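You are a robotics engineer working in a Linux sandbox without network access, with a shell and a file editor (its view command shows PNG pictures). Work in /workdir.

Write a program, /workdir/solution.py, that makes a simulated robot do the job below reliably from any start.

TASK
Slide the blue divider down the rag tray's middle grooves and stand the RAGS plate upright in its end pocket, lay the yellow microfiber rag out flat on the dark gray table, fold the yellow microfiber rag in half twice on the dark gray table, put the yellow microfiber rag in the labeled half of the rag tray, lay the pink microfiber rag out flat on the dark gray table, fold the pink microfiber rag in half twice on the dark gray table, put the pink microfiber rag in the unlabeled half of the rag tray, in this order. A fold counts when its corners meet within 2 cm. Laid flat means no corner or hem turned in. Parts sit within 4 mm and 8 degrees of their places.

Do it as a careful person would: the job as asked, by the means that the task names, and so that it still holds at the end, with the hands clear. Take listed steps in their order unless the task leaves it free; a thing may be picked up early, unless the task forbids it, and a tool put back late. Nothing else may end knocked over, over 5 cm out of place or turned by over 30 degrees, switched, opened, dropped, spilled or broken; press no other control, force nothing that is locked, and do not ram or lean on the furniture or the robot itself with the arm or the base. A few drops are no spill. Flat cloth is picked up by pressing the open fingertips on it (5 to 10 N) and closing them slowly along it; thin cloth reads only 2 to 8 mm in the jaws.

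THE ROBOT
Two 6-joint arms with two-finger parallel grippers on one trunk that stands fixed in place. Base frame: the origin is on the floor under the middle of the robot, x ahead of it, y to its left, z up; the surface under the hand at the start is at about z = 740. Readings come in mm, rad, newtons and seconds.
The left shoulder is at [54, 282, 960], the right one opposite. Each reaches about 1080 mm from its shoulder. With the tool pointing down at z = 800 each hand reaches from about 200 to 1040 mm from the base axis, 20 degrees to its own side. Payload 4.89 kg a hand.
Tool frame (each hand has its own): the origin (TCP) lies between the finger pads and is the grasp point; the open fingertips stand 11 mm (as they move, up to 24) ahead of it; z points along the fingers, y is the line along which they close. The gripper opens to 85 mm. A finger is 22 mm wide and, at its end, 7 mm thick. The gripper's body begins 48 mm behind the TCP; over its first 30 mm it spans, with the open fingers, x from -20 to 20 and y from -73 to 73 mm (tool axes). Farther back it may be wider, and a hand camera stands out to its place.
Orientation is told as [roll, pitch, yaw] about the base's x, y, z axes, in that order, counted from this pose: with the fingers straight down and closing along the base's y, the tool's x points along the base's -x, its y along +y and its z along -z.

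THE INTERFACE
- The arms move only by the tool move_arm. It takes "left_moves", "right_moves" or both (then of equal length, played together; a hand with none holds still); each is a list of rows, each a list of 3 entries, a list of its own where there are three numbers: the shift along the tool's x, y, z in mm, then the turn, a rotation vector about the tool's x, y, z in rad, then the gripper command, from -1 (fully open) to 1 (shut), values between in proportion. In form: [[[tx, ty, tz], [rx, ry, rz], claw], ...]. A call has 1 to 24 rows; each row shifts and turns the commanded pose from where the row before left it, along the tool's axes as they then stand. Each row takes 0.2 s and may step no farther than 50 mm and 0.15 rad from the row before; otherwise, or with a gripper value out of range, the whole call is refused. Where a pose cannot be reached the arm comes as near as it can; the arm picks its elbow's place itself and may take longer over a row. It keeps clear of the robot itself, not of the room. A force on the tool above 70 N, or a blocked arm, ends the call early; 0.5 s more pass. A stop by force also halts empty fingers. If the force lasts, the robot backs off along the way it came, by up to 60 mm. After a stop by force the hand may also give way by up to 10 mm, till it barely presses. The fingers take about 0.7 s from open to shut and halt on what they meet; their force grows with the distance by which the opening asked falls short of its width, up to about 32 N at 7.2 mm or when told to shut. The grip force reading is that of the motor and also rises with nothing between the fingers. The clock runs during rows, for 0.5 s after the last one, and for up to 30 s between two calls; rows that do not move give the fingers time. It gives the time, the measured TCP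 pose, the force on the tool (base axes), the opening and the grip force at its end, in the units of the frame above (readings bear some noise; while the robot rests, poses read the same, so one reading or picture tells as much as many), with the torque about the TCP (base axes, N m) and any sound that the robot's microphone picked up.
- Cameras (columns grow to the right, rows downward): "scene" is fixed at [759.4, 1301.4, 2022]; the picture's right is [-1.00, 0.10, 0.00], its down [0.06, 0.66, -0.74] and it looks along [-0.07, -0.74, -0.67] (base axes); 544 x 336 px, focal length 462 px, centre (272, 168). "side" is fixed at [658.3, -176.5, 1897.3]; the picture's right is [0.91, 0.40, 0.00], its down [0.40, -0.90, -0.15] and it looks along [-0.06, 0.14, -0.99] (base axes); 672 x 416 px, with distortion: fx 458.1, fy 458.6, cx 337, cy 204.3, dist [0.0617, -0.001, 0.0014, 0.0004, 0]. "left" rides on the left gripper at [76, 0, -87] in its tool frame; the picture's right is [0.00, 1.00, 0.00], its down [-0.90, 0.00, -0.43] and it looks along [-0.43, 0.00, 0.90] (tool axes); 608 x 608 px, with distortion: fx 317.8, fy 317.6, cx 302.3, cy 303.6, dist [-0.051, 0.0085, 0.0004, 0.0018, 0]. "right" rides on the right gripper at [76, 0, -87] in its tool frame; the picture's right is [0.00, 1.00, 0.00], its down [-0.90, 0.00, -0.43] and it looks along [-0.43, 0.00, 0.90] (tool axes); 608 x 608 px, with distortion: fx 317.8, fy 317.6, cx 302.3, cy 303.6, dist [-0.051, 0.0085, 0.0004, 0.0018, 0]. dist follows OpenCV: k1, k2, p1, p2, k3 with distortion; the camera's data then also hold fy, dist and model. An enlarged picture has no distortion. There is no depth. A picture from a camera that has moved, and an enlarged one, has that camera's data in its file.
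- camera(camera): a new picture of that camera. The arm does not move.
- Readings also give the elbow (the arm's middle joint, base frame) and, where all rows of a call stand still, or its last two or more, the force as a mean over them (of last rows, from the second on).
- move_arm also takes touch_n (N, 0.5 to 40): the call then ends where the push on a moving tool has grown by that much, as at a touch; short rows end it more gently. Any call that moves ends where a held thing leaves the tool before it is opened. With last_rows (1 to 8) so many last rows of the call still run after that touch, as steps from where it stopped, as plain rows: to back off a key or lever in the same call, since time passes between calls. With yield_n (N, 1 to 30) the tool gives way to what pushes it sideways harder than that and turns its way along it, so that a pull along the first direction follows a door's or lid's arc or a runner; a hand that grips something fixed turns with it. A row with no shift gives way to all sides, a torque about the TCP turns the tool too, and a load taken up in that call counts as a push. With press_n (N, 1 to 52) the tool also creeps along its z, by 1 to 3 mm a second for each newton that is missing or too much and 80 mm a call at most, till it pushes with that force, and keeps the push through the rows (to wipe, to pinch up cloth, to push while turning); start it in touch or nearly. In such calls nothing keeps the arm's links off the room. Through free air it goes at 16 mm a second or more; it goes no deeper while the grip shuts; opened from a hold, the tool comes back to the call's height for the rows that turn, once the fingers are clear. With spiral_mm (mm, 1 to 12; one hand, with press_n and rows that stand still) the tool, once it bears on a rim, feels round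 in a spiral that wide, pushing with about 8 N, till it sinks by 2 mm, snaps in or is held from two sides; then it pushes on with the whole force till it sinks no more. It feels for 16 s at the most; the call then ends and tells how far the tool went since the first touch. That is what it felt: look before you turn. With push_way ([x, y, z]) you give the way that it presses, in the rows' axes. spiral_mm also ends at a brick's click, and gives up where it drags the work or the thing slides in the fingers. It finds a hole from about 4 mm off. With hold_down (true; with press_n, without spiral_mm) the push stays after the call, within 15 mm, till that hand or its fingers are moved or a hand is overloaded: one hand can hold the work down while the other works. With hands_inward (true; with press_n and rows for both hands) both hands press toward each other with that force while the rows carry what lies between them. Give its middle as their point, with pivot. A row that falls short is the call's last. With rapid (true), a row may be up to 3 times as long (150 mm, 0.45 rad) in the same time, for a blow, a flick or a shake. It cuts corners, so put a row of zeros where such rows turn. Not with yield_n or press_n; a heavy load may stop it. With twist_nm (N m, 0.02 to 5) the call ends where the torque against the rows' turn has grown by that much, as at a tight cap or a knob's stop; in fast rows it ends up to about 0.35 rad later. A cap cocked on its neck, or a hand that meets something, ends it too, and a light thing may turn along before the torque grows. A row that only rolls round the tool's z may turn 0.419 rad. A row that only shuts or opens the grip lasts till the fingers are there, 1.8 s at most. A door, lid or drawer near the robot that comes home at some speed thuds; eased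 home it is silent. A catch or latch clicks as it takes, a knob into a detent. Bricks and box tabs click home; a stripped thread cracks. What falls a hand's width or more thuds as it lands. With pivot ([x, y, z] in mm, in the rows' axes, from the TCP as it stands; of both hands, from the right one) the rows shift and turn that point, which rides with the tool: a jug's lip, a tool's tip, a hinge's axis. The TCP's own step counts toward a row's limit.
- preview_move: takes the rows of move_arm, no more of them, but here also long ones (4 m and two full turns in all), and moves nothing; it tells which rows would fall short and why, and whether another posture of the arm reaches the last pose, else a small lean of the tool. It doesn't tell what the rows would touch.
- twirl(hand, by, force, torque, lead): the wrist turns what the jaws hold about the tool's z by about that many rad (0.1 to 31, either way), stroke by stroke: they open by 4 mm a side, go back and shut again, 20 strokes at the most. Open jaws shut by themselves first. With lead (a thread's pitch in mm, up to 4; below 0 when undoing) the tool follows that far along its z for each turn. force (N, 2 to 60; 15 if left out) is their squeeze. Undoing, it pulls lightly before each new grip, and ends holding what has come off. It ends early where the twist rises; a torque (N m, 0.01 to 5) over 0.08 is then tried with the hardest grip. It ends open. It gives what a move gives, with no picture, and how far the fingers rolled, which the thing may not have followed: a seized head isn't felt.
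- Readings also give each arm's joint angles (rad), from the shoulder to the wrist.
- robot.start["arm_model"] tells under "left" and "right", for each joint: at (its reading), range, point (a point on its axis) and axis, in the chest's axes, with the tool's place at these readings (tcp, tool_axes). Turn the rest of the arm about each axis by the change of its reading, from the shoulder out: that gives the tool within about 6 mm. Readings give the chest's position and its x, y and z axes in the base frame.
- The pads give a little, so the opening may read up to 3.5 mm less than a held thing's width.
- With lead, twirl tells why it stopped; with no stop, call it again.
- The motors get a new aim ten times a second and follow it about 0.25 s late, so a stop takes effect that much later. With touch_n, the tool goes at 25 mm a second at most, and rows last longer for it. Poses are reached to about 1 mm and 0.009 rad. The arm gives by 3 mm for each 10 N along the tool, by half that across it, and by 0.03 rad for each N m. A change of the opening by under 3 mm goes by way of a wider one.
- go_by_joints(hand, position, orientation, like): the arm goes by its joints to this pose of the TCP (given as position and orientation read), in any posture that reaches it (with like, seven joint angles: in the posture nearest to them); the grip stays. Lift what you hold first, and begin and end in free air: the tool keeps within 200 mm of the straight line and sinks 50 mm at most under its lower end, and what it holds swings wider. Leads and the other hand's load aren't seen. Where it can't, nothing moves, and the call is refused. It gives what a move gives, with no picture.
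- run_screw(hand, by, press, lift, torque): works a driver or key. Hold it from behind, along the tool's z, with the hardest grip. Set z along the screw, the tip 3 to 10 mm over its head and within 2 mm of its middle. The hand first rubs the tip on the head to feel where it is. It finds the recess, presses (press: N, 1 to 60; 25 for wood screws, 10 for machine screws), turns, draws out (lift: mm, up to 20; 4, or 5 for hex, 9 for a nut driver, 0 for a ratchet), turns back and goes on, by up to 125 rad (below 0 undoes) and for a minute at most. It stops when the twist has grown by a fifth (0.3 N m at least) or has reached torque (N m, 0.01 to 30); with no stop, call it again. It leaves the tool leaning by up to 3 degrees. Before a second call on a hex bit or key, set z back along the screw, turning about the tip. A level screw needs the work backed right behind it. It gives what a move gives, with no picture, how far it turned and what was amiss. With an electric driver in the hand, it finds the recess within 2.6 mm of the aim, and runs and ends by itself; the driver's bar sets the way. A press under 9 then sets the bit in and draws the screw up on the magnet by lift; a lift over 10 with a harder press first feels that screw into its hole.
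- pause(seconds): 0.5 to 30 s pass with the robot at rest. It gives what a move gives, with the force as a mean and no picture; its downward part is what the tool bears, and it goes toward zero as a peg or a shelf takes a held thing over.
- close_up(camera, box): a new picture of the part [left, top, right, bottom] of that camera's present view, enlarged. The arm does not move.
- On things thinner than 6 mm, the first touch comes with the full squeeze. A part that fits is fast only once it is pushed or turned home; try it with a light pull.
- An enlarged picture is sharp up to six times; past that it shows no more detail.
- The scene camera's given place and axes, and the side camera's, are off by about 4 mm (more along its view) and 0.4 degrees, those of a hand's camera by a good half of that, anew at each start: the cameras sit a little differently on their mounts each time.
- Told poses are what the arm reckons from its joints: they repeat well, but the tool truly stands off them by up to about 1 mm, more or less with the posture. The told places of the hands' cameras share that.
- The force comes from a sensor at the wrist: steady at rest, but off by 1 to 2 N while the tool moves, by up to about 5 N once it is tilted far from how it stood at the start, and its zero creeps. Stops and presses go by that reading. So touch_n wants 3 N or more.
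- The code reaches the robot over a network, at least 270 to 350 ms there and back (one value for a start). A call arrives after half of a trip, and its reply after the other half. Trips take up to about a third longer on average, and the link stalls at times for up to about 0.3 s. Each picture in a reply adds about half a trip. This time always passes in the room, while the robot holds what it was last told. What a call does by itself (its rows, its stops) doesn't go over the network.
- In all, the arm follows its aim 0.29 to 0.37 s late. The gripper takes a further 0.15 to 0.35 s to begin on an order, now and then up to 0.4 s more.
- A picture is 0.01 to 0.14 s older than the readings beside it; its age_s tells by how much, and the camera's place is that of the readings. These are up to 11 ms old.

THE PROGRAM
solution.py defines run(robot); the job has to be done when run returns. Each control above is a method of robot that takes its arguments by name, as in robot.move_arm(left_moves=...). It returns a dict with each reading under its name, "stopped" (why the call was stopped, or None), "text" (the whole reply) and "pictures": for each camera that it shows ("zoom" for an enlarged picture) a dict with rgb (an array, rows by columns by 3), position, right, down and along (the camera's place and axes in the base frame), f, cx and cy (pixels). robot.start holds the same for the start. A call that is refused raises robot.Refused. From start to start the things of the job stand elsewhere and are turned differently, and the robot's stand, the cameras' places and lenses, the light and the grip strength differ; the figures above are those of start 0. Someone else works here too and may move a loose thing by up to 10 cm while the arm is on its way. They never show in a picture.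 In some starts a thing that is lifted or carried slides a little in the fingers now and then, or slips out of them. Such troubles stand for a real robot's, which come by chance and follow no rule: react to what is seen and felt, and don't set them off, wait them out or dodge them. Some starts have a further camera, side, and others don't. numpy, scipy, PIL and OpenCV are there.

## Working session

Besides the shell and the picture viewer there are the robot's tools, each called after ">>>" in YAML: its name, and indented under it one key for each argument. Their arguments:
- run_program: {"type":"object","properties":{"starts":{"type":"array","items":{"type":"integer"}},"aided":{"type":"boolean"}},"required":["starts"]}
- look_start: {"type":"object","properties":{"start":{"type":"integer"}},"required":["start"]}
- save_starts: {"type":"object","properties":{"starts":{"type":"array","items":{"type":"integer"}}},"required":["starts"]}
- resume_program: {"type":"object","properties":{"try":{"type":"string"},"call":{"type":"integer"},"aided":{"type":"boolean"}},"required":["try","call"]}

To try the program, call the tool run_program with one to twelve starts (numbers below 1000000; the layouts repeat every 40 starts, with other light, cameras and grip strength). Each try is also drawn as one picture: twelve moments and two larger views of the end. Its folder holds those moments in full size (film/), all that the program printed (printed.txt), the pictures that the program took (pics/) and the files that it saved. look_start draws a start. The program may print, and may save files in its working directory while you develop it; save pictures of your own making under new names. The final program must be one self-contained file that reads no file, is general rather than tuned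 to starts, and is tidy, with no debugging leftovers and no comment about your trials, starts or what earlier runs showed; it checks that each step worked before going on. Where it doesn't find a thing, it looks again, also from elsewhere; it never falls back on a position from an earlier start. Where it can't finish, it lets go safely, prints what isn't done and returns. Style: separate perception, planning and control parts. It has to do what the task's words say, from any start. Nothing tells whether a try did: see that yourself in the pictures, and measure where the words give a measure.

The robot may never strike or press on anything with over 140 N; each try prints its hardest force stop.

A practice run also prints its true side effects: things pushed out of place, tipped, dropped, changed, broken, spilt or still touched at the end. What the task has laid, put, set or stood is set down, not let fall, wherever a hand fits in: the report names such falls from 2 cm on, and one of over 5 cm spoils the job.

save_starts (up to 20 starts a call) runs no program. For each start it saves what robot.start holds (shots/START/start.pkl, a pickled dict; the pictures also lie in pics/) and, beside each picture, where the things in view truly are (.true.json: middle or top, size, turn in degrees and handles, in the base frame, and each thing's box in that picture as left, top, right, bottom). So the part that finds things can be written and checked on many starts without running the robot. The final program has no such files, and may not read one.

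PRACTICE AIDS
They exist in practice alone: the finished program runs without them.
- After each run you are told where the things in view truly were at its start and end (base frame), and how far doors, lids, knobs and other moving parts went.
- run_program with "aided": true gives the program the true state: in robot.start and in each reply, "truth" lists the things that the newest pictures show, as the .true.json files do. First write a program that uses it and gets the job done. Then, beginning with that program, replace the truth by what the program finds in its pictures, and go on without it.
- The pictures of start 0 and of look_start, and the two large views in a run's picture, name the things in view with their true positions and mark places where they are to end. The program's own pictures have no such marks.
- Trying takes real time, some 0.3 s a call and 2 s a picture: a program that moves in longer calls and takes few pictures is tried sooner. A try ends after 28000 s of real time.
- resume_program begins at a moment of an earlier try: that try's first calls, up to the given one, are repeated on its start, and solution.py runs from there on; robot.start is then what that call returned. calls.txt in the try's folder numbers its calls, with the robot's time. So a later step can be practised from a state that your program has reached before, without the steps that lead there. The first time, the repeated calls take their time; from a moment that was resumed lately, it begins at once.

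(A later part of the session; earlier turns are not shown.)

```bash
cd /workdir && ls && ls src dev runs | head -100 && wc -l src/*.py dev/*.py
```

```text
build.py
dev
mont.py
pics
runs
shots
solution.py
src
start0
summ.py
tmp
v
dev:
__pycache__
devlog.py
exp.py
fake.py
head.py
hv.py
lg.sh
lib.py
rows.py
t1.py
t_a.py
t_b.py
t_c.py
t_d.py
t_f.py
t_fold.py
t_k.py
t_p2.py
t_pr.py
tv.py

runs:
002_start0
003_start0
003_start1
003_start2
003_start3
004_start0
004_start1
004_start10
004_start11
004_start2
004_start3
004_start4
004_start5
004_start6
004_start7
004_start8
004_start9
005_start0
005_start1
005_start10
005_start11
005_start2
005_start3
005_start5
005_start9
006_start0
006_start1
006_start10
006_start16
006_start2
006_start3
006_start5
006_start9
007_start0
007_start1
007_start2
007_start3
007_start40
007_start41
007_start42
007_start43
007_start80
007_start81
007_start82
007_start83
008_start0
008_start120
008_start122
008_start129
008_start2
008_start40
008_start42
008_start49
008_start80
008_start82
008_start89
008_start9
009_start0
009_start120
009_start122
009_start129
009_start2
009_start40
009_start42
009_start45
009_start5
009_start80
009_start82
009_start89
010_start9
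011_start0
011_start10
011_start11
011_start2
011_start40
011_start42
011_start45
  164 src/a_base.py
   77 src/b1_pictures.py
  156 src/b2_rags.py
  148 src/c_kin.py
  153 src/d1_cloth_plan.py
   87 src/d2_fold_plan.py
   87 src/e_arms.py
  222 src/f1_cloth_ctl.py
   51 dev/devlog.py
  136 dev/exp.py
   23 dev/fake.py
   19 dev/head.py
   14 dev/hv.py
  136 dev/lib.py
    9 dev/rows.py
    4 dev/t1.py
   13 dev/t_a.py
    9 dev/t_b.py
   36 dev/t_c.py
   37 dev/t_d.py
   33 dev/t_f.py
   58 dev/t_fold.py
   38 dev/t_k.py
   24 dev/t_p2.py
   25 dev/t_pr.py
   16 dev/tv.py
 1775 total
```

```bash
cd /workdir && cat dev/head.py dev/t_b.py dev/devlog.py
```

```text
import types
class TrueScene:
    def __init__(s):
        T=s.T=dev.layout(); tab=np.array(T['dark gray table']['top']); s.table=types.SimpleNamespace(front=tab[0]-300,back=tab[0]+300,left=tab[1]+615,right=tab[1]-615)
        dv=T['tray divider']; tr=T['rag tray']
        s.tray=Block(np.array(tr['centre'][:2]),np.radians(tr['yaw']),np.array([196,393,50.])); s.holder=Block((np.array(dv['centre'])+T['label plate']['centre'])[:2]/2,np.radians(dv['yaw']),np.array([210,75,dev.opt.get("holder",64.)]))
        s.blocks=[s.tray,s.holder]; s.spot=work_spot(s.table,s.blocks)
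    def half_middle(s,half): return np.array(s.T[half+' half of the rag tray']['top'][:2])
def prefix(robot):
    A=Arms(dev.Spy(robot)); S=TrueScene()
    return A,S,{c:ClothWork(A,S,c,np.array(S.T[c+' microfiber rag']['centre'][:2])) for c in('yellow','pink')}
def park(W):
    v=W.view(); t=W.scene.table; g=np.array([t.back-15-(v.outline[:,0].max()-v.middle[0]),max(v.middle[1],W.scene.holder.outline[:,1].max()+150)])
    if v.outline[:,0].min()<t.front+350: W.slide(v.middle,g,0.,LEFT)
def report(): dev.result(*[f'{k} {dev.rel(c)} {dev.spread(c)};' for k,c in dev.seen.items() if k[:4] in('fold','tray')])
def away(W):
    v=W.view(); A=W.arms; p=plan_pinch('left',v.centroid,v.centroid,0.,80); W.pinch({'left':p}); t=W.scene.table
    A.must({'left':[p.pose(260,1),held_at('left',[t.front+150,t.left+230],260,0.)]}); A.move({'left':[held_at('left',[t.front+150,t.left+230],200,0.,opening=85,rows=5)]})
def run(robot):
    A,S,WW=prefix(robot); W=WW['pink' if dev.var%2 else 'yellow']; C=W.colour[0].upper()
    try:
        park(WW['pink'])
        if dev.var%2: away(WW['yellow'])
        v=W.lay_flat(); dev.result('flat',dev.corners(W.colour)[:,2]-740,A.reading['clock'])
        v=W.fold(v,-AHEAD,1); dev.seen['fold1']=dev.seen['fold_'+C]; v=W.fold(v,LEFT,2); W.stow(v,unit([1,1]),'unlabeled' if dev.var%2 else 'labeled')
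    except Trouble as e: dev.note('TROUBLE',e); dev.result('TROUBLE',e)
    report()
import os,re,time,pickle,cv2,sys,numpy as np
n=int(re.search(r'start(\d+)',os.getcwd()).group(1)) if 'start' in os.getcwd() else 0
var=n//40; opt={}; seen={}; truth={}; _f=[None]; count=[0]; robot=None
np.set_printoptions(precision=1,suppress=True,linewidth=200)
def note(*a):
    if _f[0] is None: _f[0]=open('log.txt','a') if 'runs' in os.getcwd() else sys.stdout
    print(*a,file=_f[0],flush=True)
def moved(arms,paths,rows,why,options):
    r=arms.reading; f=sys._getframe(2)
    while f.f_code.co_name in('move','must','go','rise'): f=f.f_back
    ex=[l for l in r['text'].split('\n') if not re.match(r'(left_|right_|chest|clock|left joints|right joints|stops so far|hardest press)',l)]
    note(f"[{r['clock']:.1f} #{robot.calls}] {f.f_code.co_name}:{f.f_lineno} n={rows}",*options,*[f"{h[0]} {np.round(r[h+'_position']).astype(int).tolist()} F{r[h+'_ft_force']} w{r[h+'_gripper_width']}" for h in paths],*[e[:170] for e in ex])
class Spy:
    def __init__(s,r):
        global robot
        s.r=r; s.start=r.start; s.Refused=r.Refused; s.calls=0; robot=s; truth.update({t['name']:t for t in r.start.get('truth',[])})
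    def __getattr__(s,k):
        def call(**kw):
            s.calls+=1; out=getattr(s.r,k)(**kw); truth.update({t['name']:t for t in out.get('truth',[])})
            if out.get('pictures'): s.pic=list(out['pictures'].values())[0]
            return out
        return call
def keep(name,colour=None):
    count[0]+=1; nm=f'{count[0]:02d}_{name}'
    pickle.dump((robot.pic,dict(truth)),open(nm+'.pkl','wb')); cv2.imwrite(nm+'.jpg',robot.pic['rgb'][...,::-1])
    t=truth.get(f'{colour} microfiber rag')
    if t:
        oc=seen[name]=np.array(t['own_corners']); d=np.linalg.norm(oc[:,None]-oc[None],axis=-1)
        note('TOP',n,nm,t['lies_open'],int(t['top_z']),str(oc.astype(int).tolist()).replace(' ',''),'sides',[int(d[i,i-1]) for i in range(4)],'max',int(d.max()))
    else: note('TOP',n,nm)
def snap(arms,name,colour='yellow',hands=('left','right')):
    p=np.mean([arms.pose(h).point for h in hands],0); P=arms.look.__func__.__globals__['Picture']
    sc=P((robot.start if 'scene' in robot.start.get('pictures',{}) else scene_start())['pictures']['scene']); arms.look('scene',sc.box_round([p+d for d in([0,0,30],[0,0,-170],[120,0,0],[-120,0,0],[0,140,-80],[0,-140,-80])])); keep(name,colour)
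def layout(): return {t['name']:t for t in pickle.load(open(f'/workdir/shots/{n%40}/truth.pkl','rb'))}
def ticket(name='/workdir/tmp/ticket'):
    import fcntl
    with open(name,'r+') as f:
        fcntl.flock(f,fcntl.LOCK_EX); k=int(f.read() or 0); f.seek(0); f.write(str(k+1)); f.truncate()
    return k
def scene_start(): return pickle.load(open(f'/workdir/shots/{n%40}/start.pkl','rb'))
def corners(colour='yellow'): return np.array(truth[f'{colour} microfiber rag']['own_corners'])
def result(*a):
    with open('/workdir/tmp/results.txt','a') as f: print(os.path.basename(os.getcwd()),*a,file=f)

def cached(run,name):
    import glob
    return pickle.load(open(glob.glob(f'/workdir/runs/{run}/*_{name}.pkl')[0],'rb'))
def spread(c): return int(np.linalg.norm(c[:,None]-c[None],axis=-1).max())
def rel(c): return str((c-c.mean(0)).round().astype(int).tolist()).replace(' ','')

def caller(): return sys._getframe(2).f_code.co_name.replace('_','')[:10]
```

```bash
cd /workdir && cat src/a_base.py src/b1_pictures.py src/b2_rags.py
```

```text
"""Fits the rag tray's divider and plate, then flattens, folds and stows two rags.

Parts of this file: geometry, perception, planning, control, the job.
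Lengths are in mm, angles in rad and forces in N, all in the robot's base frame.
"""
import itertools
import re
from typing import NamedTuple

import cv2
import numpy as np
from scipy import ndimage, optimize
from scipy.spatial.transform import Rotation

TABLE_Z = 740.0
HANDS = ("left", "right")
SIDE = {"left": 1, "right": -1}


class Trouble(Exception):
    """A step did not go as planned."""


# ---------------------------------------------------------------- geometry

UP = np.array([0.0, 0.0, 1.0])
AHEAD = np.array([1.0, 0.0])
LEFT = np.array([0.0, 1.0])
UPRIGHT = np.zeros(2)
TOOL_DOWN = np.diag([-1.0, 1.0, -1.0])


def norm(v):
    return np.linalg.norm(v, axis=-1)


def unit(v):
    v = np.asarray(v, float)
    return v / np.maximum(norm(v), 1e-9)[..., None]


def across(v):
    """The level vector v, turned by a quarter turn to the left."""
    return np.stack([-v[..., 1], v[..., 0]], -1)


def heading(v):
    return np.arctan2(v[..., 1], v[..., 0])


def direction(angle):
    return np.stack([np.cos(angle), np.sin(angle)], -1)


def wrap(angle):
    return (angle + np.pi) % (2 * np.pi) - np.pi


def at_height(xy, z):
    xy = np.asarray(xy, float)[..., :2]
    return np.concatenate([xy, np.broadcast_to(z, xy.shape[:-1])[..., None]], -1)


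def turn(rotation_vector):
    return cv2.Rodrigues(np.asarray(rotation_vector, float))[0]


def rectangle(middle, angle, length, width):
    along = direction(angle)
    signs = np.array([[1, 1], [-1, 1], [-1, -1], [1, -1]]) / 2
    return middle[:2] + signs @ np.array([along * length, across(along) * width])


def turned(v, angle):
    return v * np.cos(angle) + across(v) * np.sin(angle)


def hull(points):
    return cv2.convexHull(np.asarray(points, np.float32))[:, 0].astype(float)


def gap_between(first, second):
    """The widest straight gap between two convex polygons; below zero where they overlap."""
    normals = unit(across(np.vstack([np.roll(p, 1, 0) - p for p in (first, second)])))
    a, b = first @ normals.T, second @ normals.T
    return np.maximum(b.min(0) - a.max(0), a.min(0) - b.max(0)).max()


class Block(NamedTuple):
    """A box that stands on the table, with its length along `angle`."""
    middle: np.ndarray
    angle: float
    size: np.ndarray

    @property
    def outline(self):
        return rectangle(self.middle, self.angle, *self.size[:2])

    def world(self, points):
        """Points given along, across and above the box's middle on the table, in the base frame."""
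        points = np.asarray(points, float)
        return at_height(self.middle + turned(points[..., :2], self.angle), TABLE_Z + points[..., 2])

    def distance(self, points):
        local = at_height(abs(turned(points[..., :2] - self.middle, -self.angle)), points[..., 2] - TABLE_Z)
        return norm(np.maximum(local - self.size * [0.5, 0.5, 1], 0))


def tip_reach(opening):
    """How far the fingertips stand ahead of the TCP at this opening."""
    return np.sqrt(57.3 ** 2 - (opening / 2 - 5.5) ** 2) - 32.8


class Pose(NamedTuple):
    """A hand's pose: turned by yaw, then with its wrist leant toward `lean` by that vector's length."""
    point: np.ndarray
    yaw: float = 0.0
    lean: np.ndarray = UPRIGHT
    opening: float = 85.0
    rows: int = 1

    @property
    def axes(self):
        return turn(at_height(across(self.lean), 0)) @ turn(UP * self.yaw) @ TOOL_DOWN

    @property
    def tips(self):
        return self.point + self.axes[:, 2] * tip_reach(self.opening)

    def but(self, **changes):
        return self._replace(**{"rows": 1, **changes})

    def raised(self, by):
        return self.but(point=self.point + UP * by)

    def above(self, z):
        return self.raised(max(0.0, z - self.point[2]))

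    def toward(self, other, share):
        return Pose(*(a + (b - a) * share for a, b in zip(self[:4], other[:4])))


def yaw_and_lean(axes):
    lean = -unit(axes[:2, 2]) * np.arctan2(norm(axes[:2, 2]), -axes[2, 2])
    return heading((turn(at_height(across(lean), 0)).T @ axes @ TOOL_DOWN)[:, 0]), lean


def tipped(yaw, lean, more):
    """Yaw and lean of a hand that is leant once more."""
    new_yaw, new_lean = yaw_and_lean(turn(at_height(across(more), 0)) @ Pose(None, yaw, lean).axes)
    return yaw + wrap(new_yaw - yaw), new_lean


def tips_at(xy, height, yaw, lean=UPRIGHT, opening=0.0, rows=1):
    """The pose with the fingertips' middle over xy and their lowest edge at this height over the table."""
    axes = Pose(None, yaw, lean).axes
    sag = 11 * abs(axes[2, 0]) + (opening / 2 + 7) * abs(axes[2, 1])
    point = at_height(xy, TABLE_Z + height + sag) - axes[:, 2] * tip_reach(opening)
    return Pose(point, yaw, lean, opening, rows)


def closing_along(way):
    """The yaw at which the fingers close along this way; half a turn more does so too."""
    return heading(way) - np.pi / 2


# ---------------------------------------------------------------- perception: pictures

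class Picture:
    """A picture with its camera's model."""

    def __init__(self, data):
        self.rgb = np.ascontiguousarray(data["rgb"])
        self.eye = np.array(data["position"], float)
        self.axes = unit([data["right"], data["down"], data["along"]])
        self.focal = np.array([data["f"], data.get("fy", data["f"])], float)
        self.centre = np.array([data["cx"], data["cy"]], float)
        self.dist = np.array(data.get("dist", np.zeros(5)), float)
        self.size = np.array(self.rgb.shape[1::-1])

    def _distorted(self, flat):
        k1, k2, p1, p2, k3 = self.dist
        x, y = flat[..., 0], flat[..., 1]
        r = np.minimum(x * x + y * y, 3)
        gain = 1 + r * (k1 + r * (k2 + r * k3))
        return np.stack([x * gain + 2 * p1 * x * y + p2 * (r + 2 * x * x),
                         y * gain + p1 * (r + 2 * y * y) + 2 * p2 * x * y], -1)

    def pixels(self, points):
        seen = (np.asarray(points, float) - self.eye) @ self.axes.T
        return self.centre + self.focal * self._distorted(seen[..., :2] / np.maximum(seen[..., 2:], 1e-3))

    def rays(self, pixels):
        flat = wanted = (np.asarray(pixels, float) - self.centre) / self.focal
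        for _ in range(6):
            flat = flat + wanted - self._distorted(flat)
        return at_height(flat, 1.0) @ self.axes

    def on_level(self, pixels, z):
        rays = self.rays(pixels)
        return self.eye[:2] + rays[..., :2] * ((z - self.eye[2]) / rays[..., 2:])

    def colours(self, points, image=None):
        pixels = self.pixels(points).astype(np.float32)
        return cv2.remap(self.rgb if image is None else image, pixels[..., 0], pixels[..., 1], cv2.INTER_LINEAR)

    def box_round(self, points):
        pixels = self.pixels(points)
        half = min(np.ptp(pixels, axis=0).max(), self.size.min()) / 2
        middle = np.clip((pixels.min(0) + pixels.max(0)) / 2, half, self.size - half)
        return [*(middle - half), *(middle + half)]


class TopView:
    """A picture redrawn as a map of one level, with +x up and +y to the left."""

    def __init__(self, picture, middle, half, z=TABLE_Z + 2, grain=1.0):
        self.middle, self.grain = np.array(middle[:2], float), grain
        self.half = np.ceil(np.broadcast_to(half, 2) / grain)
        rows, columns = np.mgrid[:2 * self.half[0], :2 * self.half[1]]
        self.points = self.world(np.stack([columns, rows], -1))
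        self.rgb = picture.colours(at_height(self.points, z))

    def world(self, pixels):
        return self.middle - (np.asarray(pixels, float)[..., ::-1] - self.half) * self.grain

    def pixel(self, points):
        return (self.half - (np.asarray(points, float)[..., :2] - self.middle) / self.grain)[..., ::-1]


def colour_mask(rgb, colour):
    r, g, b = np.moveaxis(cv2.GaussianBlur(rgb, (0, 0), 0.7).astype(np.float32) + 4, -1, 0)
    if colour == "yellow":
        return (b < 0.56 * g) & (g > 0.78 * r) & (g < 1.2 * r) & (g > 30)
    return (g < 0.78 * r) & (b > 1.02 * g) & (r > 40)


def largest_outline(mask):
    closed = cv2.morphologyEx(mask.astype(np.uint8), cv2.MORPH_CLOSE, np.ones((3, 3)))
    contours, _ = cv2.findContours(closed, cv2.RETR_EXTERNAL, cv2.CHAIN_APPROX_NONE)
    return max(contours, key=cv2.contourArea)[:, 0] if contours else None


# ---------------------------------------------------------------- perception: rags

RAG_SIDE = 294.0


class Corner(NamedTuple):
    """A point of a rag's outline; trust tells how much it looks like one of the rag's own corners."""
    index: int
    point: np.ndarray
    trust: float


class Side(NamedTuple):
    """The outline from one corner to another, with the cloth on its left."""
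    first: Corner
    second: Corner
    points: np.ndarray
    hem: float

    @property
    def chord(self):
        return self.second.point - self.first.point

    @property
    def outward(self):
        return -across(unit(self.chord))

    @property
    def inward(self):
        """At each end, the way into the cloth along the rag's diagonal."""
        return (turned(unit(self.points[30] - self.points[6]), np.pi / 4),
                turned(unit(self.points[-30] - self.points[-6]), -np.pi / 4))

    @property
    def bulge(self):
        return abs((self.points - self.first.point) @ across(unit(self.chord))).max()

    @property
    def trust(self):
        return self.first.trust + self.second.trust + 1.5 * self.hem - abs(len(self.points) - RAG_SIDE + 15) / 110


def evenly_spaced(outline):
    """A closed outline, smoothed, turning left, with a point for each mm."""
    outline = ndimage.gaussian_filter1d(outline, 2, axis=0, mode="wrap")
    if cv2.contourArea(outline.astype(np.float32), True) < 0:
        outline = outline[::-1]
    run = np.cumsum(norm(outline - np.roll(outline, 1, 0)))
    return np.stack([np.interp(np.arange(run[-1]), run, outline[:, i], period=run[-1]) for i in (0, 1)], -1)


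def fit_line(points):
    """The line (a, b, c) with a x + b y + c = 0 through most of the points."""
    dx, dy, x, y = cv2.fitLine(np.asarray(points, np.float32), cv2.DIST_L1, 0, 0.01, 0.01).ravel()
    return np.array([-dy, dx, dy * x - dx * y], float)


def side_lengths(corners):
    return norm(np.roll(corners, -1, 0) - corners)


def rag_outline(picture, colour, middle, half, grain):
    top = TopView(picture, middle, half, grain=grain)
    pixels = largest_outline(colour_mask(top.rgb, colour))
    if pixels is None or cv2.contourArea(pixels) * grain ** 2 < 4000:
        return None
    return evenly_spaced(top.world(pixels))


class RagView:
    """A rag as a hand's camera sees it from above."""

    def __init__(self, picture, colour, middle):
        self.picture, self.colour = picture, colour
        self.outline = rag_outline(picture, colour, middle, 300, 0.5)
        if self.outline is None:
            raise Trouble(f"the {colour} rag is not in view")
        self.area = cv2.contourArea(self.outline.astype(np.float32))
        self.middle = (self.outline.min(0) + self.outline.max(0)) / 2
        moments = cv2.moments(self.outline.astype(np.float32))
        self.centroid = np.array([moments["m10"], moments["m01"]]) / moments["m00"]
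        self.hem = self._hem()

    def _hem(self):
        """For each point of the outline, how clearly the hem, which is of a richer colour, runs along it (0 to 1)."""
        inward = across(unit(np.roll(self.outline, -3, 0) - np.roll(self.outline, 3, 0)))

        def paleness(depths):
            colours = self.picture.colours(at_height(self.outline + inward * depths[:, None, None], TABLE_Z + 2))
            colours = ndimage.gaussian_filter1d(colours.mean(0) + 1.0, 3, axis=0, mode="wrap")
            return np.log(colours.min(1) / colours.max(1))

        return np.clip((paleness(np.arange(6.5, 13, 0.5)) - paleness(np.arange(2, 4, 0.5)) - 0.01) / 0.05, 0, 1)

    def stretch(self, first, last):
        return np.arange(first, last) % len(self.outline)

    def corners(self):
        before, after = self.outline - np.roll(self.outline, 13, 0), np.roll(self.outline, -13, 0) - self.outline
        bend = wrap(heading(after) - heading(before))
        found = []
        for i in np.flatnonzero((bend == ndimage.maximum_filter1d(bend, 25, mode="wrap")) & (bend > 0.6)):
            arms = self.stretch(i - 27, i - 4)[::-1], self.stretch(i + 5, i + 28)
            ways = [unit(self.outline[arm[-4]] - self.outline[arm[0]]) for arm in arms]
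            angle = np.arccos(ways[0] @ ways[1])
            sharp = np.clip((bend[i] / (np.pi - angle) - 0.7) / 0.2, 0, 1)
            square = np.exp(-((angle - np.pi / 2) / 0.45) ** 2)
            hems = [self.hem[arm].mean() for arm in arms]
            trust = square * (0.5 + 0.5 * sharp) * (0.2 + 0.3 * max(hems) + 0.5 * min(hems))
            found.append(Corner(i, self.outline[i], trust))
        return found

    def sides(self):
        """Stretches of the outline from corner to corner, those most like a side of the rag first."""
        found = []
        for a, b in itertools.permutations(self.corners(), 2):
            between = self.stretch(a.index, a.index + (b.index - a.index) % len(self.outline))
            if 140 < len(between) < 380 and norm(a.point - b.point) > 110:
                found.append(Side(a, b, self.outline[between], self.hem[between].mean()))
        return sorted(found, key=lambda side: -side.trust)

    def ends_facing(self, way):
        """The two outermost corners of the side that faces this way."""
        return self.outline[[np.argmax(self.outline @ turned(way, angle)) for angle in (np.pi / 4, -np.pi / 4)]]

    def frame(self, way=-AHEAD):
        """Where the outline's four sides meet: near right, far right, far left, near left, as seen from this way."""
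        corners = cv2.boxPoints(cv2.minAreaRect(self.outline.astype(np.float32))).astype(float)
        for _ in range(2):
            lines = []
            for a, b in zip(np.roll(corners, 1, 0), corners):
                along = unit(b - a)
                share = (self.outline - a) @ along / norm(b - a)
                near = (abs(share - 0.5) < 0.35) & (abs((self.outline - a) @ across(along)) < 40)
                lines.append(fit_line(self.outline[near] if near.sum() > 20 else [a, b]))
            meets = np.cross(lines, np.roll(lines, -1, 0))
            if abs(meets[:, 2]).min() > 0.5:
                corners = meets[:, :2] / meets[:, 2:]
        corners = corners[np.argsort(heading(corners - corners.mean(0)))]
        return np.roll(corners, -np.argmax(corners @ turned(way, np.pi / 4)), 0)

    def missing(self, corners):
        """How far the outline stays from each of these corners."""
        return norm(self.outline - corners[:, None]).min(1)

    def is_square(self):
        """Whether the rag shows its whole square with its hem, but perhaps for the corners."""
        return (side_lengths(self.frame()).min() > 0.95 * RAG_SIDE and self.area > 0.92 * RAG_SIDE ** 2
                and self.hem.mean() > 0.8)

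    def is_flat(self):
        frame = self.frame()  #dev
        dev.note('flat?', side_lengths(frame), self.missing(frame), round(self.area / RAG_SIDE ** 2, 3), round(self.hem.mean(), 2))  #dev
        return self.is_square() and self.area > 0.97 * RAG_SIDE ** 2 and self.missing(self.frame()).max() < 8
```

```bash
cd /workdir && cat src/c_kin.py src/d1_cloth_plan.py src/d2_fold_plan.py
```

```text
# ---------------------------------------------------------------- planning: the arms

ARM_BASE = {"left": np.array([60.0, 420.0, 960.0]), "right": np.array([60.0, -420.0, 960.0])}
UPPER_ARM, FOREARM = 425.0, 392.0
WRIST_RANGE = 2.98


class Posture(NamedTuple):
    spare_reach: float
    swivel: float
    roll: float
    links: np.ndarray


def posture(hand, pose):
    """The arm's elbow-up posture for a pose, with its wrist and forearm as balls (x, y, z, radius)."""
    mirror = np.array([1.0, -SIDE[hand], 1.0])
    axes = pose.axes
    tool_x, tool_z = mirror * axes[:, 0], mirror * axes[:, 2]
    wrist = mirror * (pose.point - ARM_BASE[hand]) - 242 * tool_z
    swivel = heading(wrist) - np.arcsin(min(1.0, 134 / norm(wrist[:2])))
    out = np.array([np.cos(swivel), np.sin(swivel), 0.0])
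    inward = np.array([-out[1], out[0], 0.0])
    link = unit(np.cross(tool_z, inward))
    joint = wrist - 100 * link
    span = np.hypot(joint @ out, joint[2])
    bend = np.arccos(np.clip((UPPER_ARM ** 2 + span ** 2 - FOREARM ** 2) / (2 * UPPER_ARM * span), -1, 1))
    rise = np.arctan2(joint[2], joint @ out) + bend
    elbow = UPPER_ARM * (np.cos(rise) * out + np.sin(rise) * UP)
    forearm = np.linspace(joint - 127 * inward, elbow, 5)
    balls = ARM_BASE[hand] + mirror * np.vstack([wrist, joint, joint - 64 * inward, forearm])
    roll = np.arctan2(-tool_x @ np.cross(tool_z, link), -tool_x @ link)
    return Posture(UPPER_ARM + FOREARM - span, swivel, roll, np.column_stack([balls, np.full(len(balls), 62.0)]))


def hand_balls(pose):
    """The gripper and its camera as balls (x, y, z, radius)."""
    half = pose.opening / 2
    balls = np.array([[0, s * y, z, r] for s in (1, -1) for y, z, r in (
        (half + 3, tip_reach(pose.opening) - 12, 12), (half + 12, -20, 17), (34 + 0.4 * half, -60, 24))]
        + [[0, 0, -100, 44], [0, 0, -150, 48], [0, 0, -195, 50], [76, 0, -95, 34]], float)
    balls[:, :3] = pose.point + balls[:, :3] @ pose.axes.T
    return balls


def clearance(poses):
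    """The gap between the two arms."""
    a, b = (np.vstack([hand_balls(poses[h]), posture(h, poses[h]).links]) for h in HANDS)
    return (norm(a[:, None, :3] - b[None, :, :3]) - a[:, None, 3] - b[None, :, 3]).min()


def unwound(hand, pose):
    """The same pose with the yaw that the wrist reaches without passing its stop."""
    arm = posture(hand, pose)
    yaw = SIDE[hand] * (arm.roll - arm.swivel)
    return pose._replace(yaw=yaw + wrap(pose.yaw - yaw))


def within_reach(hand, pose):
    arm = posture(hand, pose)
    wrist, joint = arm.links[:2, :3]
    cramped = (UPPER_ARM + FOREARM - arm.spare_reach < (160 if joint[2] > 905 else 178)
               or norm(wrist[:2] - ARM_BASE[hand][:2]) < 170)
    on_trunk = arm.links[1:4, 0].min() < 235 and joint[2] < 865
    return arm.spare_reach > 14 and abs(arm.roll) < WRIST_RANGE and not cramped and not on_trunk


def clear_of(blocks, hand, pose):
    balls = np.vstack([hand_balls(pose), posture(hand, pose).links])
    return all((block.distance(balls[:, :3]) > balls[:, 3]).all() for block in blocks)


def reaching(hand, make, sideways=None, most=0.75):
    """make(lean) with the least lean toward the arm's base that brings it in reach.

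    With sideways, the wrist leans only along that line."""
    way = unit(ARM_BASE[hand][:2] - make(UPRIGHT).point[:2])
    if sideways is not None:
        way = sideways * np.sign(sideways @ way)
    for amount in np.arange(0, most, 0.05):
        pose = make(way * amount)
        if posture(hand, pose).spare_reach > 20:
            break
    return pose


def steps(starts, paths, length=45.0, angle=0.135):
    """Cuts paths (hand: poses, played together) into rows of at most this length and angle."""
    now = dict(starts)
    for goals in itertools.zip_longest(*paths.values()):
        goals = {h: now[h].but() if g is None else unwound(h, g) for h, g in zip(paths, goals)}
        count = int(np.ceil(max(
            max(g.rows, norm(g.point - now[h].point) / length,
                np.hypot(g.yaw - now[h].yaw, norm(g.lean - now[h].lean)) / angle)
            for h, g in goals.items())))
        for row in range(1, count + 1):
            yield {**now, **{h: now[h].toward(g, row / count) for h, g in goals.items()}}
        now.update(goals)


def passable(starts, paths, gap=8.0):
    """Whether the arms reach all along these paths and keep clear of each other."""
    if not all(within_reach(h, pose) for h, path in paths.items() for pose in path[1:]):
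        return False
    gap = min(gap, clearance(starts) - 1)
    return all(clearance(row) > gap and all(abs(posture(h, row[h]).roll) < WRIST_RANGE + 0.05 for h in paths)
               for row in steps(starts, paths, 60, 0.4))


def untwisted(hand, path):
    """Whether the wrist can follow the path's yaws without a turn the long way round."""
    return np.ptp([unwound(hand, pose).yaw - pose.yaw for pose in path]) < 0.1


def followable(hand, path, blocks=()):
    return untwisted(hand, path) and all(within_reach(hand, pose) and clear_of(blocks, hand, pose) for pose in path)


TRAVEL_Z = 860.0


def rest_pose(hand):
    return Pose(np.array([480.0, SIDE[hand] * 430.0, 1000.0]))


def aloft(hand, pose, z=TRAVEL_Z, shift=UPRIGHT):
    """The pose, shifted and raised to z at least, and leant as far as it takes to stay in reach."""
    moved = pose.but(point=pose.point + at_height(shift, 0)).above(z)
    return reaching(hand, lambda more: moved.but(lean=pose.lean + more))


def ways_through_air(starts, goals):
    """Paths to the goals, the shortest first: straight, with the hands drawn apart to turn, by way of rest."""
    rise = {h: aloft(h, starts[h], np.clip(goals[h].point[2], TRAVEL_Z - 30, TRAVEL_Z)) for h in HANDS}
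    over = {h: aloft(h, goals[h], TRAVEL_Z - 30) for h in HANDS}
    yield {h: [rise[h], over[h], goals[h]] for h in HANDS}

    def apart(poses, by):
        way = unit(poses["left"].point[:2] - poses["right"].point[:2])
        return {h: aloft(h, poses[h], shift=way * SIDE[h] * by) for h in HANDS}

    for by in (50, 110):
        first, second = apart(rise, by), apart(over, by)
        yield {h: [rise[h], first[h], second[h], over[h], goals[h]] for h in HANDS}
    first, second = apart(rise, 40), apart(over, 40)
    yield {h: [rise[h], first[h], rest_pose(h).but(opening=goals[h].opening), second[h], goals[h]] for h in HANDS}


# ---------------------------------------------------------------- planning: gripping cloth

OVERHANG = 22.0
GRIP_INSET = 27.0
DRAW_OFFSET = np.array([36.0, 24.0])


def held_at(hand, xy, height, yaw, lean=UPRIGHT, opening=0.0, rows=1):
    return reaching(hand, lambda more: tips_at(xy, height, yaw, lean + more, opening, rows))


def viewpoint(hand, target, distance, yaw=0.0):
    """The open hand that points at the target from this far, as upright as its reach allows."""
    return reaching(hand, lambda lean: Pose(target - Pose(None, yaw, lean).axes[:, 2] * distance, yaw, lean))


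def standing_at(hand, xy, yaw, opening, splay=0.0):
    """Open fingertips that stand level just over the table; the wrist leans only across their closing line."""
    sideways = direction(yaw)
    lean = reaching(hand, lambda more: tips_at(xy, 70, yaw, sideways * splay + more, opening), sideways).lean
    return tips_at(xy, 6, yaw, lean, opening)


def both_ways(way):
    """The two yaws at which the fingers close along this way, the smaller first."""
    return sorted(wrap(closing_along(way) + np.array([0, np.pi])), key=abs)


class Pinch(NamedTuple):
    """Open fingertips set down round `start` and shut along the table to meet at `end`."""
    start: np.ndarray
    end: np.ndarray
    yaw: float
    lean: np.ndarray
    opening: float

    def pose(self, height, shut=0.0, rows=1):
        xy = self.start + (self.end - self.start) * shut
        return tips_at(xy, height, self.yaw, self.lean, self.opening * (1 - shut), rows)


def plan_pinch(hand, start, end, yaw, opening, splay=0.0):
    return Pinch(start, end, yaw, standing_at(hand, start, yaw, opening, splay).lean, opening)


class Clamp(NamedTuple):
    """Cloth that juts out over the table's edge is taken from below and above, which leaves no crease.

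    The fingers meet at `tips`, by `bite` within the hem. The wrist leans toward the robot by `slant` as they do,
    and toward it by `last_slant` (below zero: away) where they let go; all along it leans left by `splay`."""
    tips: np.ndarray
    bite: float
    yaw: float
    splay: float
    slant: float
    last_slant: float

    def pose(self, xy, height, slant, opening=0.0, rows=1):
        """The pose with the end of the near finger's pad over xy, at this height."""
        pose = Pose(np.zeros(3), *tipped(self.yaw, LEFT * self.splay, -AHEAD * slant), opening, rows)
        closing = np.array([np.cos(slant), 0, np.sin(slant)])
        return pose._replace(point=at_height(xy, TABLE_Z + height) + closing * opening / 2 - pose.tips)

    def path(self, layers):
        """The lower finger comes in deep, then rises with the drooping cloth on its pad."""
        under, top = -self.bite * np.cos(self.slant), 4 + 9 * abs(np.sin(self.splay))
        deep = max(under - 20, top + 3 + 4 * layers - 84 * np.sin(self.slant))
        rows = ((self.bite + 16, 30, 84, 1), (self.bite + 16, deep, 84, 1), (5, deep, 84, 1),
                (4 + self.bite * (1 - np.sin(self.slant)), max(under, deep + 8), 76, 3), (5, top - 2, 52, 3),
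                (0, top, 36 + 2 * layers, 1), (0, top, 2 + 2 * layers, 5), (0, top, 0, 2))
        return [self.pose(self.tips - AHEAD * out, height, self.slant, opening, count)
                for out, height, opening, count in rows]

    def let_go(self, xy, layers):
        """From where the end is held, turned over onto so many layers in all: the near finger wipes it flat."""
        low, slant = 5 + 2.2 * layers + 10 * abs(np.sin(self.splay)), self.last_slant
        level = max(slant, 0.0)
        rows = ((0, 7, slant, 0, 1), (0, 6, slant, 12, 2), (2, 3, level, 26, 2), (self.bite + 8, 0, level, 26, 4),
                (self.bite + 8, 60, level, 26, 1))
        return [self.pose(xy + AHEAD * out, low + up, *how) for out, up, *how in rows]

    def lift(self, length):
        """Peels the cloth off the table till this length of it hangs from the fingers."""
        return [self.pose(self.tips + AHEAD * 0.6 * length * (1 - np.cos(t)), 4 + length * np.sin(t),
                          self.slant * (1 - t / (np.pi / 2))) for t in np.linspace(0, np.pi / 2, 5)[1:]]


def clamp_choices(hand, tips, bite, blocks, then):
    """For each splay, the most level clamp that the arm can follow through, with its cost.

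    then(hand, clamp) gives the paths that come after it."""
    for splay in (0.0, -0.25, -0.4, -0.55, 0.8 * SIDE[hand]):
        for yaw in SIDE[hand] * np.array([-np.pi / 2, np.pi / 2]):
            clamps = (Clamp(tips, bite, yaw, splay, slant, 0.0) for slant in np.arange(0.7, 0.44, -0.05))
            first = next((c for c in clamps if followable(hand, c.path(1), blocks)), None)
            clamps = (first._replace(last_slant=slant) for slant in np.arange(-0.2, 0.45, 0.1) if first)
            clamp = next((c for c in clamps if followable(hand, c.path(1)[-1:] + sum(then(hand, c), []), blocks)), None)
            if clamp:
                yield splay ** 2 + 3 * (0.7 - clamp.slant) + clamp.last_slant + 0.2, clamp
                break


def plan_clamps(grips, blocks, then):
    """A clamp for each hand's grip (tips, bite), such that the arms keep clear of each other; or None."""
    choices = [clamp_choices(hand, *grip, blocks, then) for hand, grip in grips.items()]
    for chosen in sorted(itertools.product(*choices), key=lambda pair: sum(cost for cost, _ in pair)):
        clamps = {hand: clamp for hand, (_, clamp) in zip(grips, chosen)}
        paths = [[{h: pose} for pose in c.path(1) + sum(then(h, c), [])] for h, c in clamps.items()]
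        if len(grips) == 1 or all(clearance({**a, **b}) > 8 for a, b in zip(*paths)):
            return clamps
    return None


def slide_path(hand, places, swing, line):
    """Open fingertips, set down along this line, shift the cloth to the second place, turn it and shift it on."""
    start, pivot, goal = places
    stops = ([(xy, 0) for xy in np.linspace(start, pivot, 3)]
             + [(pivot, twist) for twist in np.linspace(0, swing, 2 + int(abs(swing) / 0.4))[1:]] + [(goal, swing)])
    paths = [[standing_at(hand, xy, yaw + twist, 84) for xy, twist in stops] for yaw in both_ways(line)]
    return min((path for path in paths if followable(hand, path)), default=None,
               key=lambda path: abs(path[0].yaw + path[-1].yaw))


def plan_draw(side, x, y, blocks):
    """Paths on which a fingertip on each corner of the side draws it straight, to face the robot at this x."""
    span = min(RAG_SIDE, len(side.points) + 40 * (side.first.trust + side.second.trust)) - 6
    options = []
    for hand, corner, inward in zip(HANDS, (side.first, side.second), side.inward):
        offset = DRAW_OFFSET * [1, -SIDE[hand]]
        twist = wrap(heading(np.sign(offset)) - heading(inward))
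        start, goal = corner.point + turned(offset, -twist), np.array([x, y + SIDE[hand] * span / 2]) + offset
        paths = [[held_at(hand, start + (goal - start) * [share ** 2, share], 6, yaw - twist * (1 - share),
                          LEFT * SIDE[hand] * splay * (1 - share)) for share in (0, 0.35, 0.7, 1)]
                 for splay in (0.0, 0.2, 0.4) for yaw in (0.0, -SIDE[hand] * np.pi / 2, SIDE[hand] * np.pi / 2)]
        options.append([path for path in paths if followable(hand, path, blocks)])
    for pair in sorted(itertools.product(*options), key=lambda pair: sum(norm(path[0].lean) for path in pair)):
        rows = [[path[0].raised(70) for path in pair], *zip(*pair)]
        if all(clearance(dict(zip(HANDS, poses))) > 12 for poses in rows):
            return dict(zip(HANDS, pair))
    return None


def plan_brush(corner, inward, depth, blocks):
    """A hand and its path just over the cloth and out over a corner, which turns a flap back."""
    for hand in HANDS if inward[1] < 0 else HANDS[::-1]:
        for yaw in both_ways(inward):
            path = [standing_at(hand, corner + inward * at, yaw, 0).raised(height - 6)
                    for at, height in ((depth, 60), (depth, 4.5), (-14, 4), (-14, 60))]
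            if followable(hand, path, blocks):
                return hand, path
    raise Trouble("the rag's corner is out of reach")


# ---------------------------------------------------------------- planning: spreading, folding and stowing

SPREAD = ((60.0, 320.0), (-30.0, 305.0), (-30.0, 225.0), (110.0, 115.0), (195.0, 35.0))
SPREAD_END = 276.0


def work_spot(table, blocks):
    """The middle of a free place at the table's front edge where both hands can clamp a rag, as central as may be."""
    for y in np.arange(40, table.left - 165, 15):
        room = rectangle(np.array([table.front + 150, y]), 0, 316, 330)
        grips = {h: (np.array([table.front + 3, y + SIDE[h] * 135]), OVERHANG + 3) for h in HANDS}
        if (all(gap_between(room, block.outline) > 0 for block in blocks)
                and plan_clamps(grips, blocks, lambda hand, c: clamped_spread(c, table.front, c.tips[1] - SIDE[hand] * 15))):
            return np.array([table.front + 180, y])
    raise Trouble("there is no room on the table to lay out a rag")


def best_side(view, way, liking=0.5):
    """The most trusted side of the rag, with some liking for those that face this way."""
    sides = view.sides()
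    if not sides:
        raise Trouble("the rag shows no side")
    return max(sides, key=lambda side: side.trust + liking * side.outward @ way)


def pinched_spread(hand, front, y, yaw):
    """A rag hangs by pinched corners, is lowered before the table and is drawn over its edge, which smooths it."""
    return [held_at(hand, [front + x, y], height, yaw) for x, height in (*SPREAD, (SPREAD_END, 8))]


def clamped_spread(clamp, front, y):
    """The same with clamped corners, and the way to let go of them."""
    slants = [max(clamp.last_slant, 0) * share for share in (0.5, 0, 0, 0.5, 1)]
    release = clamp.let_go(np.array([front + SPREAD_END + dev.opt.get('more', 20), y]), 1)
    path = [clamp.pose(np.array([front + x, y]), height, slant) for (x, height), slant in zip(SPREAD, slants)]
    return [path + release[:1], release[1:]]


def plan_corner_pinches(side, front, y, blocks):
    """For each hand a pinch on one corner of the side, and the yaw at which the rag then hangs untwisted."""
    swing = wrap(np.pi / 2 - heading(side.chord))
    options = {h: [] for h in HANDS}
    for hand, corner, inward in zip(("right", "left"), (side.first, side.second), side.inward):
        twist = swing + wrap(heading(np.array([-1, -SIDE[hand]])) - heading(inward) - swing)
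        start = corner.point + inward * 22
        for yaw, splay in itertools.product(both_ways(inward), (0.0, 0.25, 0.5)):
            outward = np.sign(direction(yaw) @ side.chord) * SIDE[hand]
            pinch = plan_pinch(hand, start, start + inward * 25, yaw, 50, splay * outward)
            if followable(hand, [pinch.pose(5), pinch.pose(70, 1),
                                 *pinched_spread(hand, front, y + SIDE[hand] * 110, yaw + twist)], blocks):
                options[hand].append((pinch, yaw + twist))
    for pair in sorted(itertools.product(*options.values()), key=lambda p: sum(norm(pinch.lean) for pinch, _ in p)):
        plan = dict(zip(HANDS, pair))
        paths = {h: [pinch.pose(5), pinch.pose(5, 1), pinch.pose(80, 1),
                     pinched_spread(h, front, y + SIDE[h] * 85, yaw)[0]] for h, (pinch, yaw) in plan.items()}
        first = {h: unwound(h, paths[h][0]) for h in HANDS}
        if clearance(first) > 12 and passable(first, paths):
            return plan
    return None


def fold_paths(clamp, end, layers):
    """The arc that turns the clamped end over and lays it at `end`, and the way to let go there."""
    release = clamp.let_go(end, 2 * layers)
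    height, radius = release[0].tips[2] - TABLE_Z, (end[0] - clamp.tips[0]) / 2
    arc = [clamp.pose(clamp.tips + (end - clamp.tips) * (1 - np.cos(t)) / 2,
                      4 + (height - 4) * t / np.pi + 0.72 * radius * np.sin(t),
                      np.interp(t, [0, np.pi / 2, np.pi], [clamp.slant, max(0, clamp.last_slant), clamp.last_slant]))
           for t in np.linspace(0, np.pi, 9)[1:]]
    return [arc, release[1:]]


def stow_paths(hand, clamp, middle, way, diagonal):
    """Lifts a folded rag by a corner, carries it and lays it along a diagonal of its half of the tray."""
    end, hang = middle + way * (diagonal / 2 - clamp.bite - 5), diagonal - clamp.bite
    yaw = clamp.yaw + heading(-way)

    def pose(back, height, slant=0.0, opening=0.0, rows=1):
        return held_at(hand, end - way * back, height, yaw, way * slant, opening, rows)

    lift = clamp.lift(hang)
    return [lift + [lift[-1].raised(85), pose(hang - 10, hang + 85), pose(hang - 10, hang + 15)],
            [pose(hang - 35, hang - 2), pose(0.55 * hang, 0.72 * hang, 0.15), pose(0.22 * hang, 0.38 * hang, 0.2),
             pose(0, 19, 0.2)],
            [pose(0, 19, 0.2, 18, 3), pose(0, 19, 0.2, 18), pose(-2, 64, 0.15, 18, 5), pose(-2, 115, 0, 18)]]
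```

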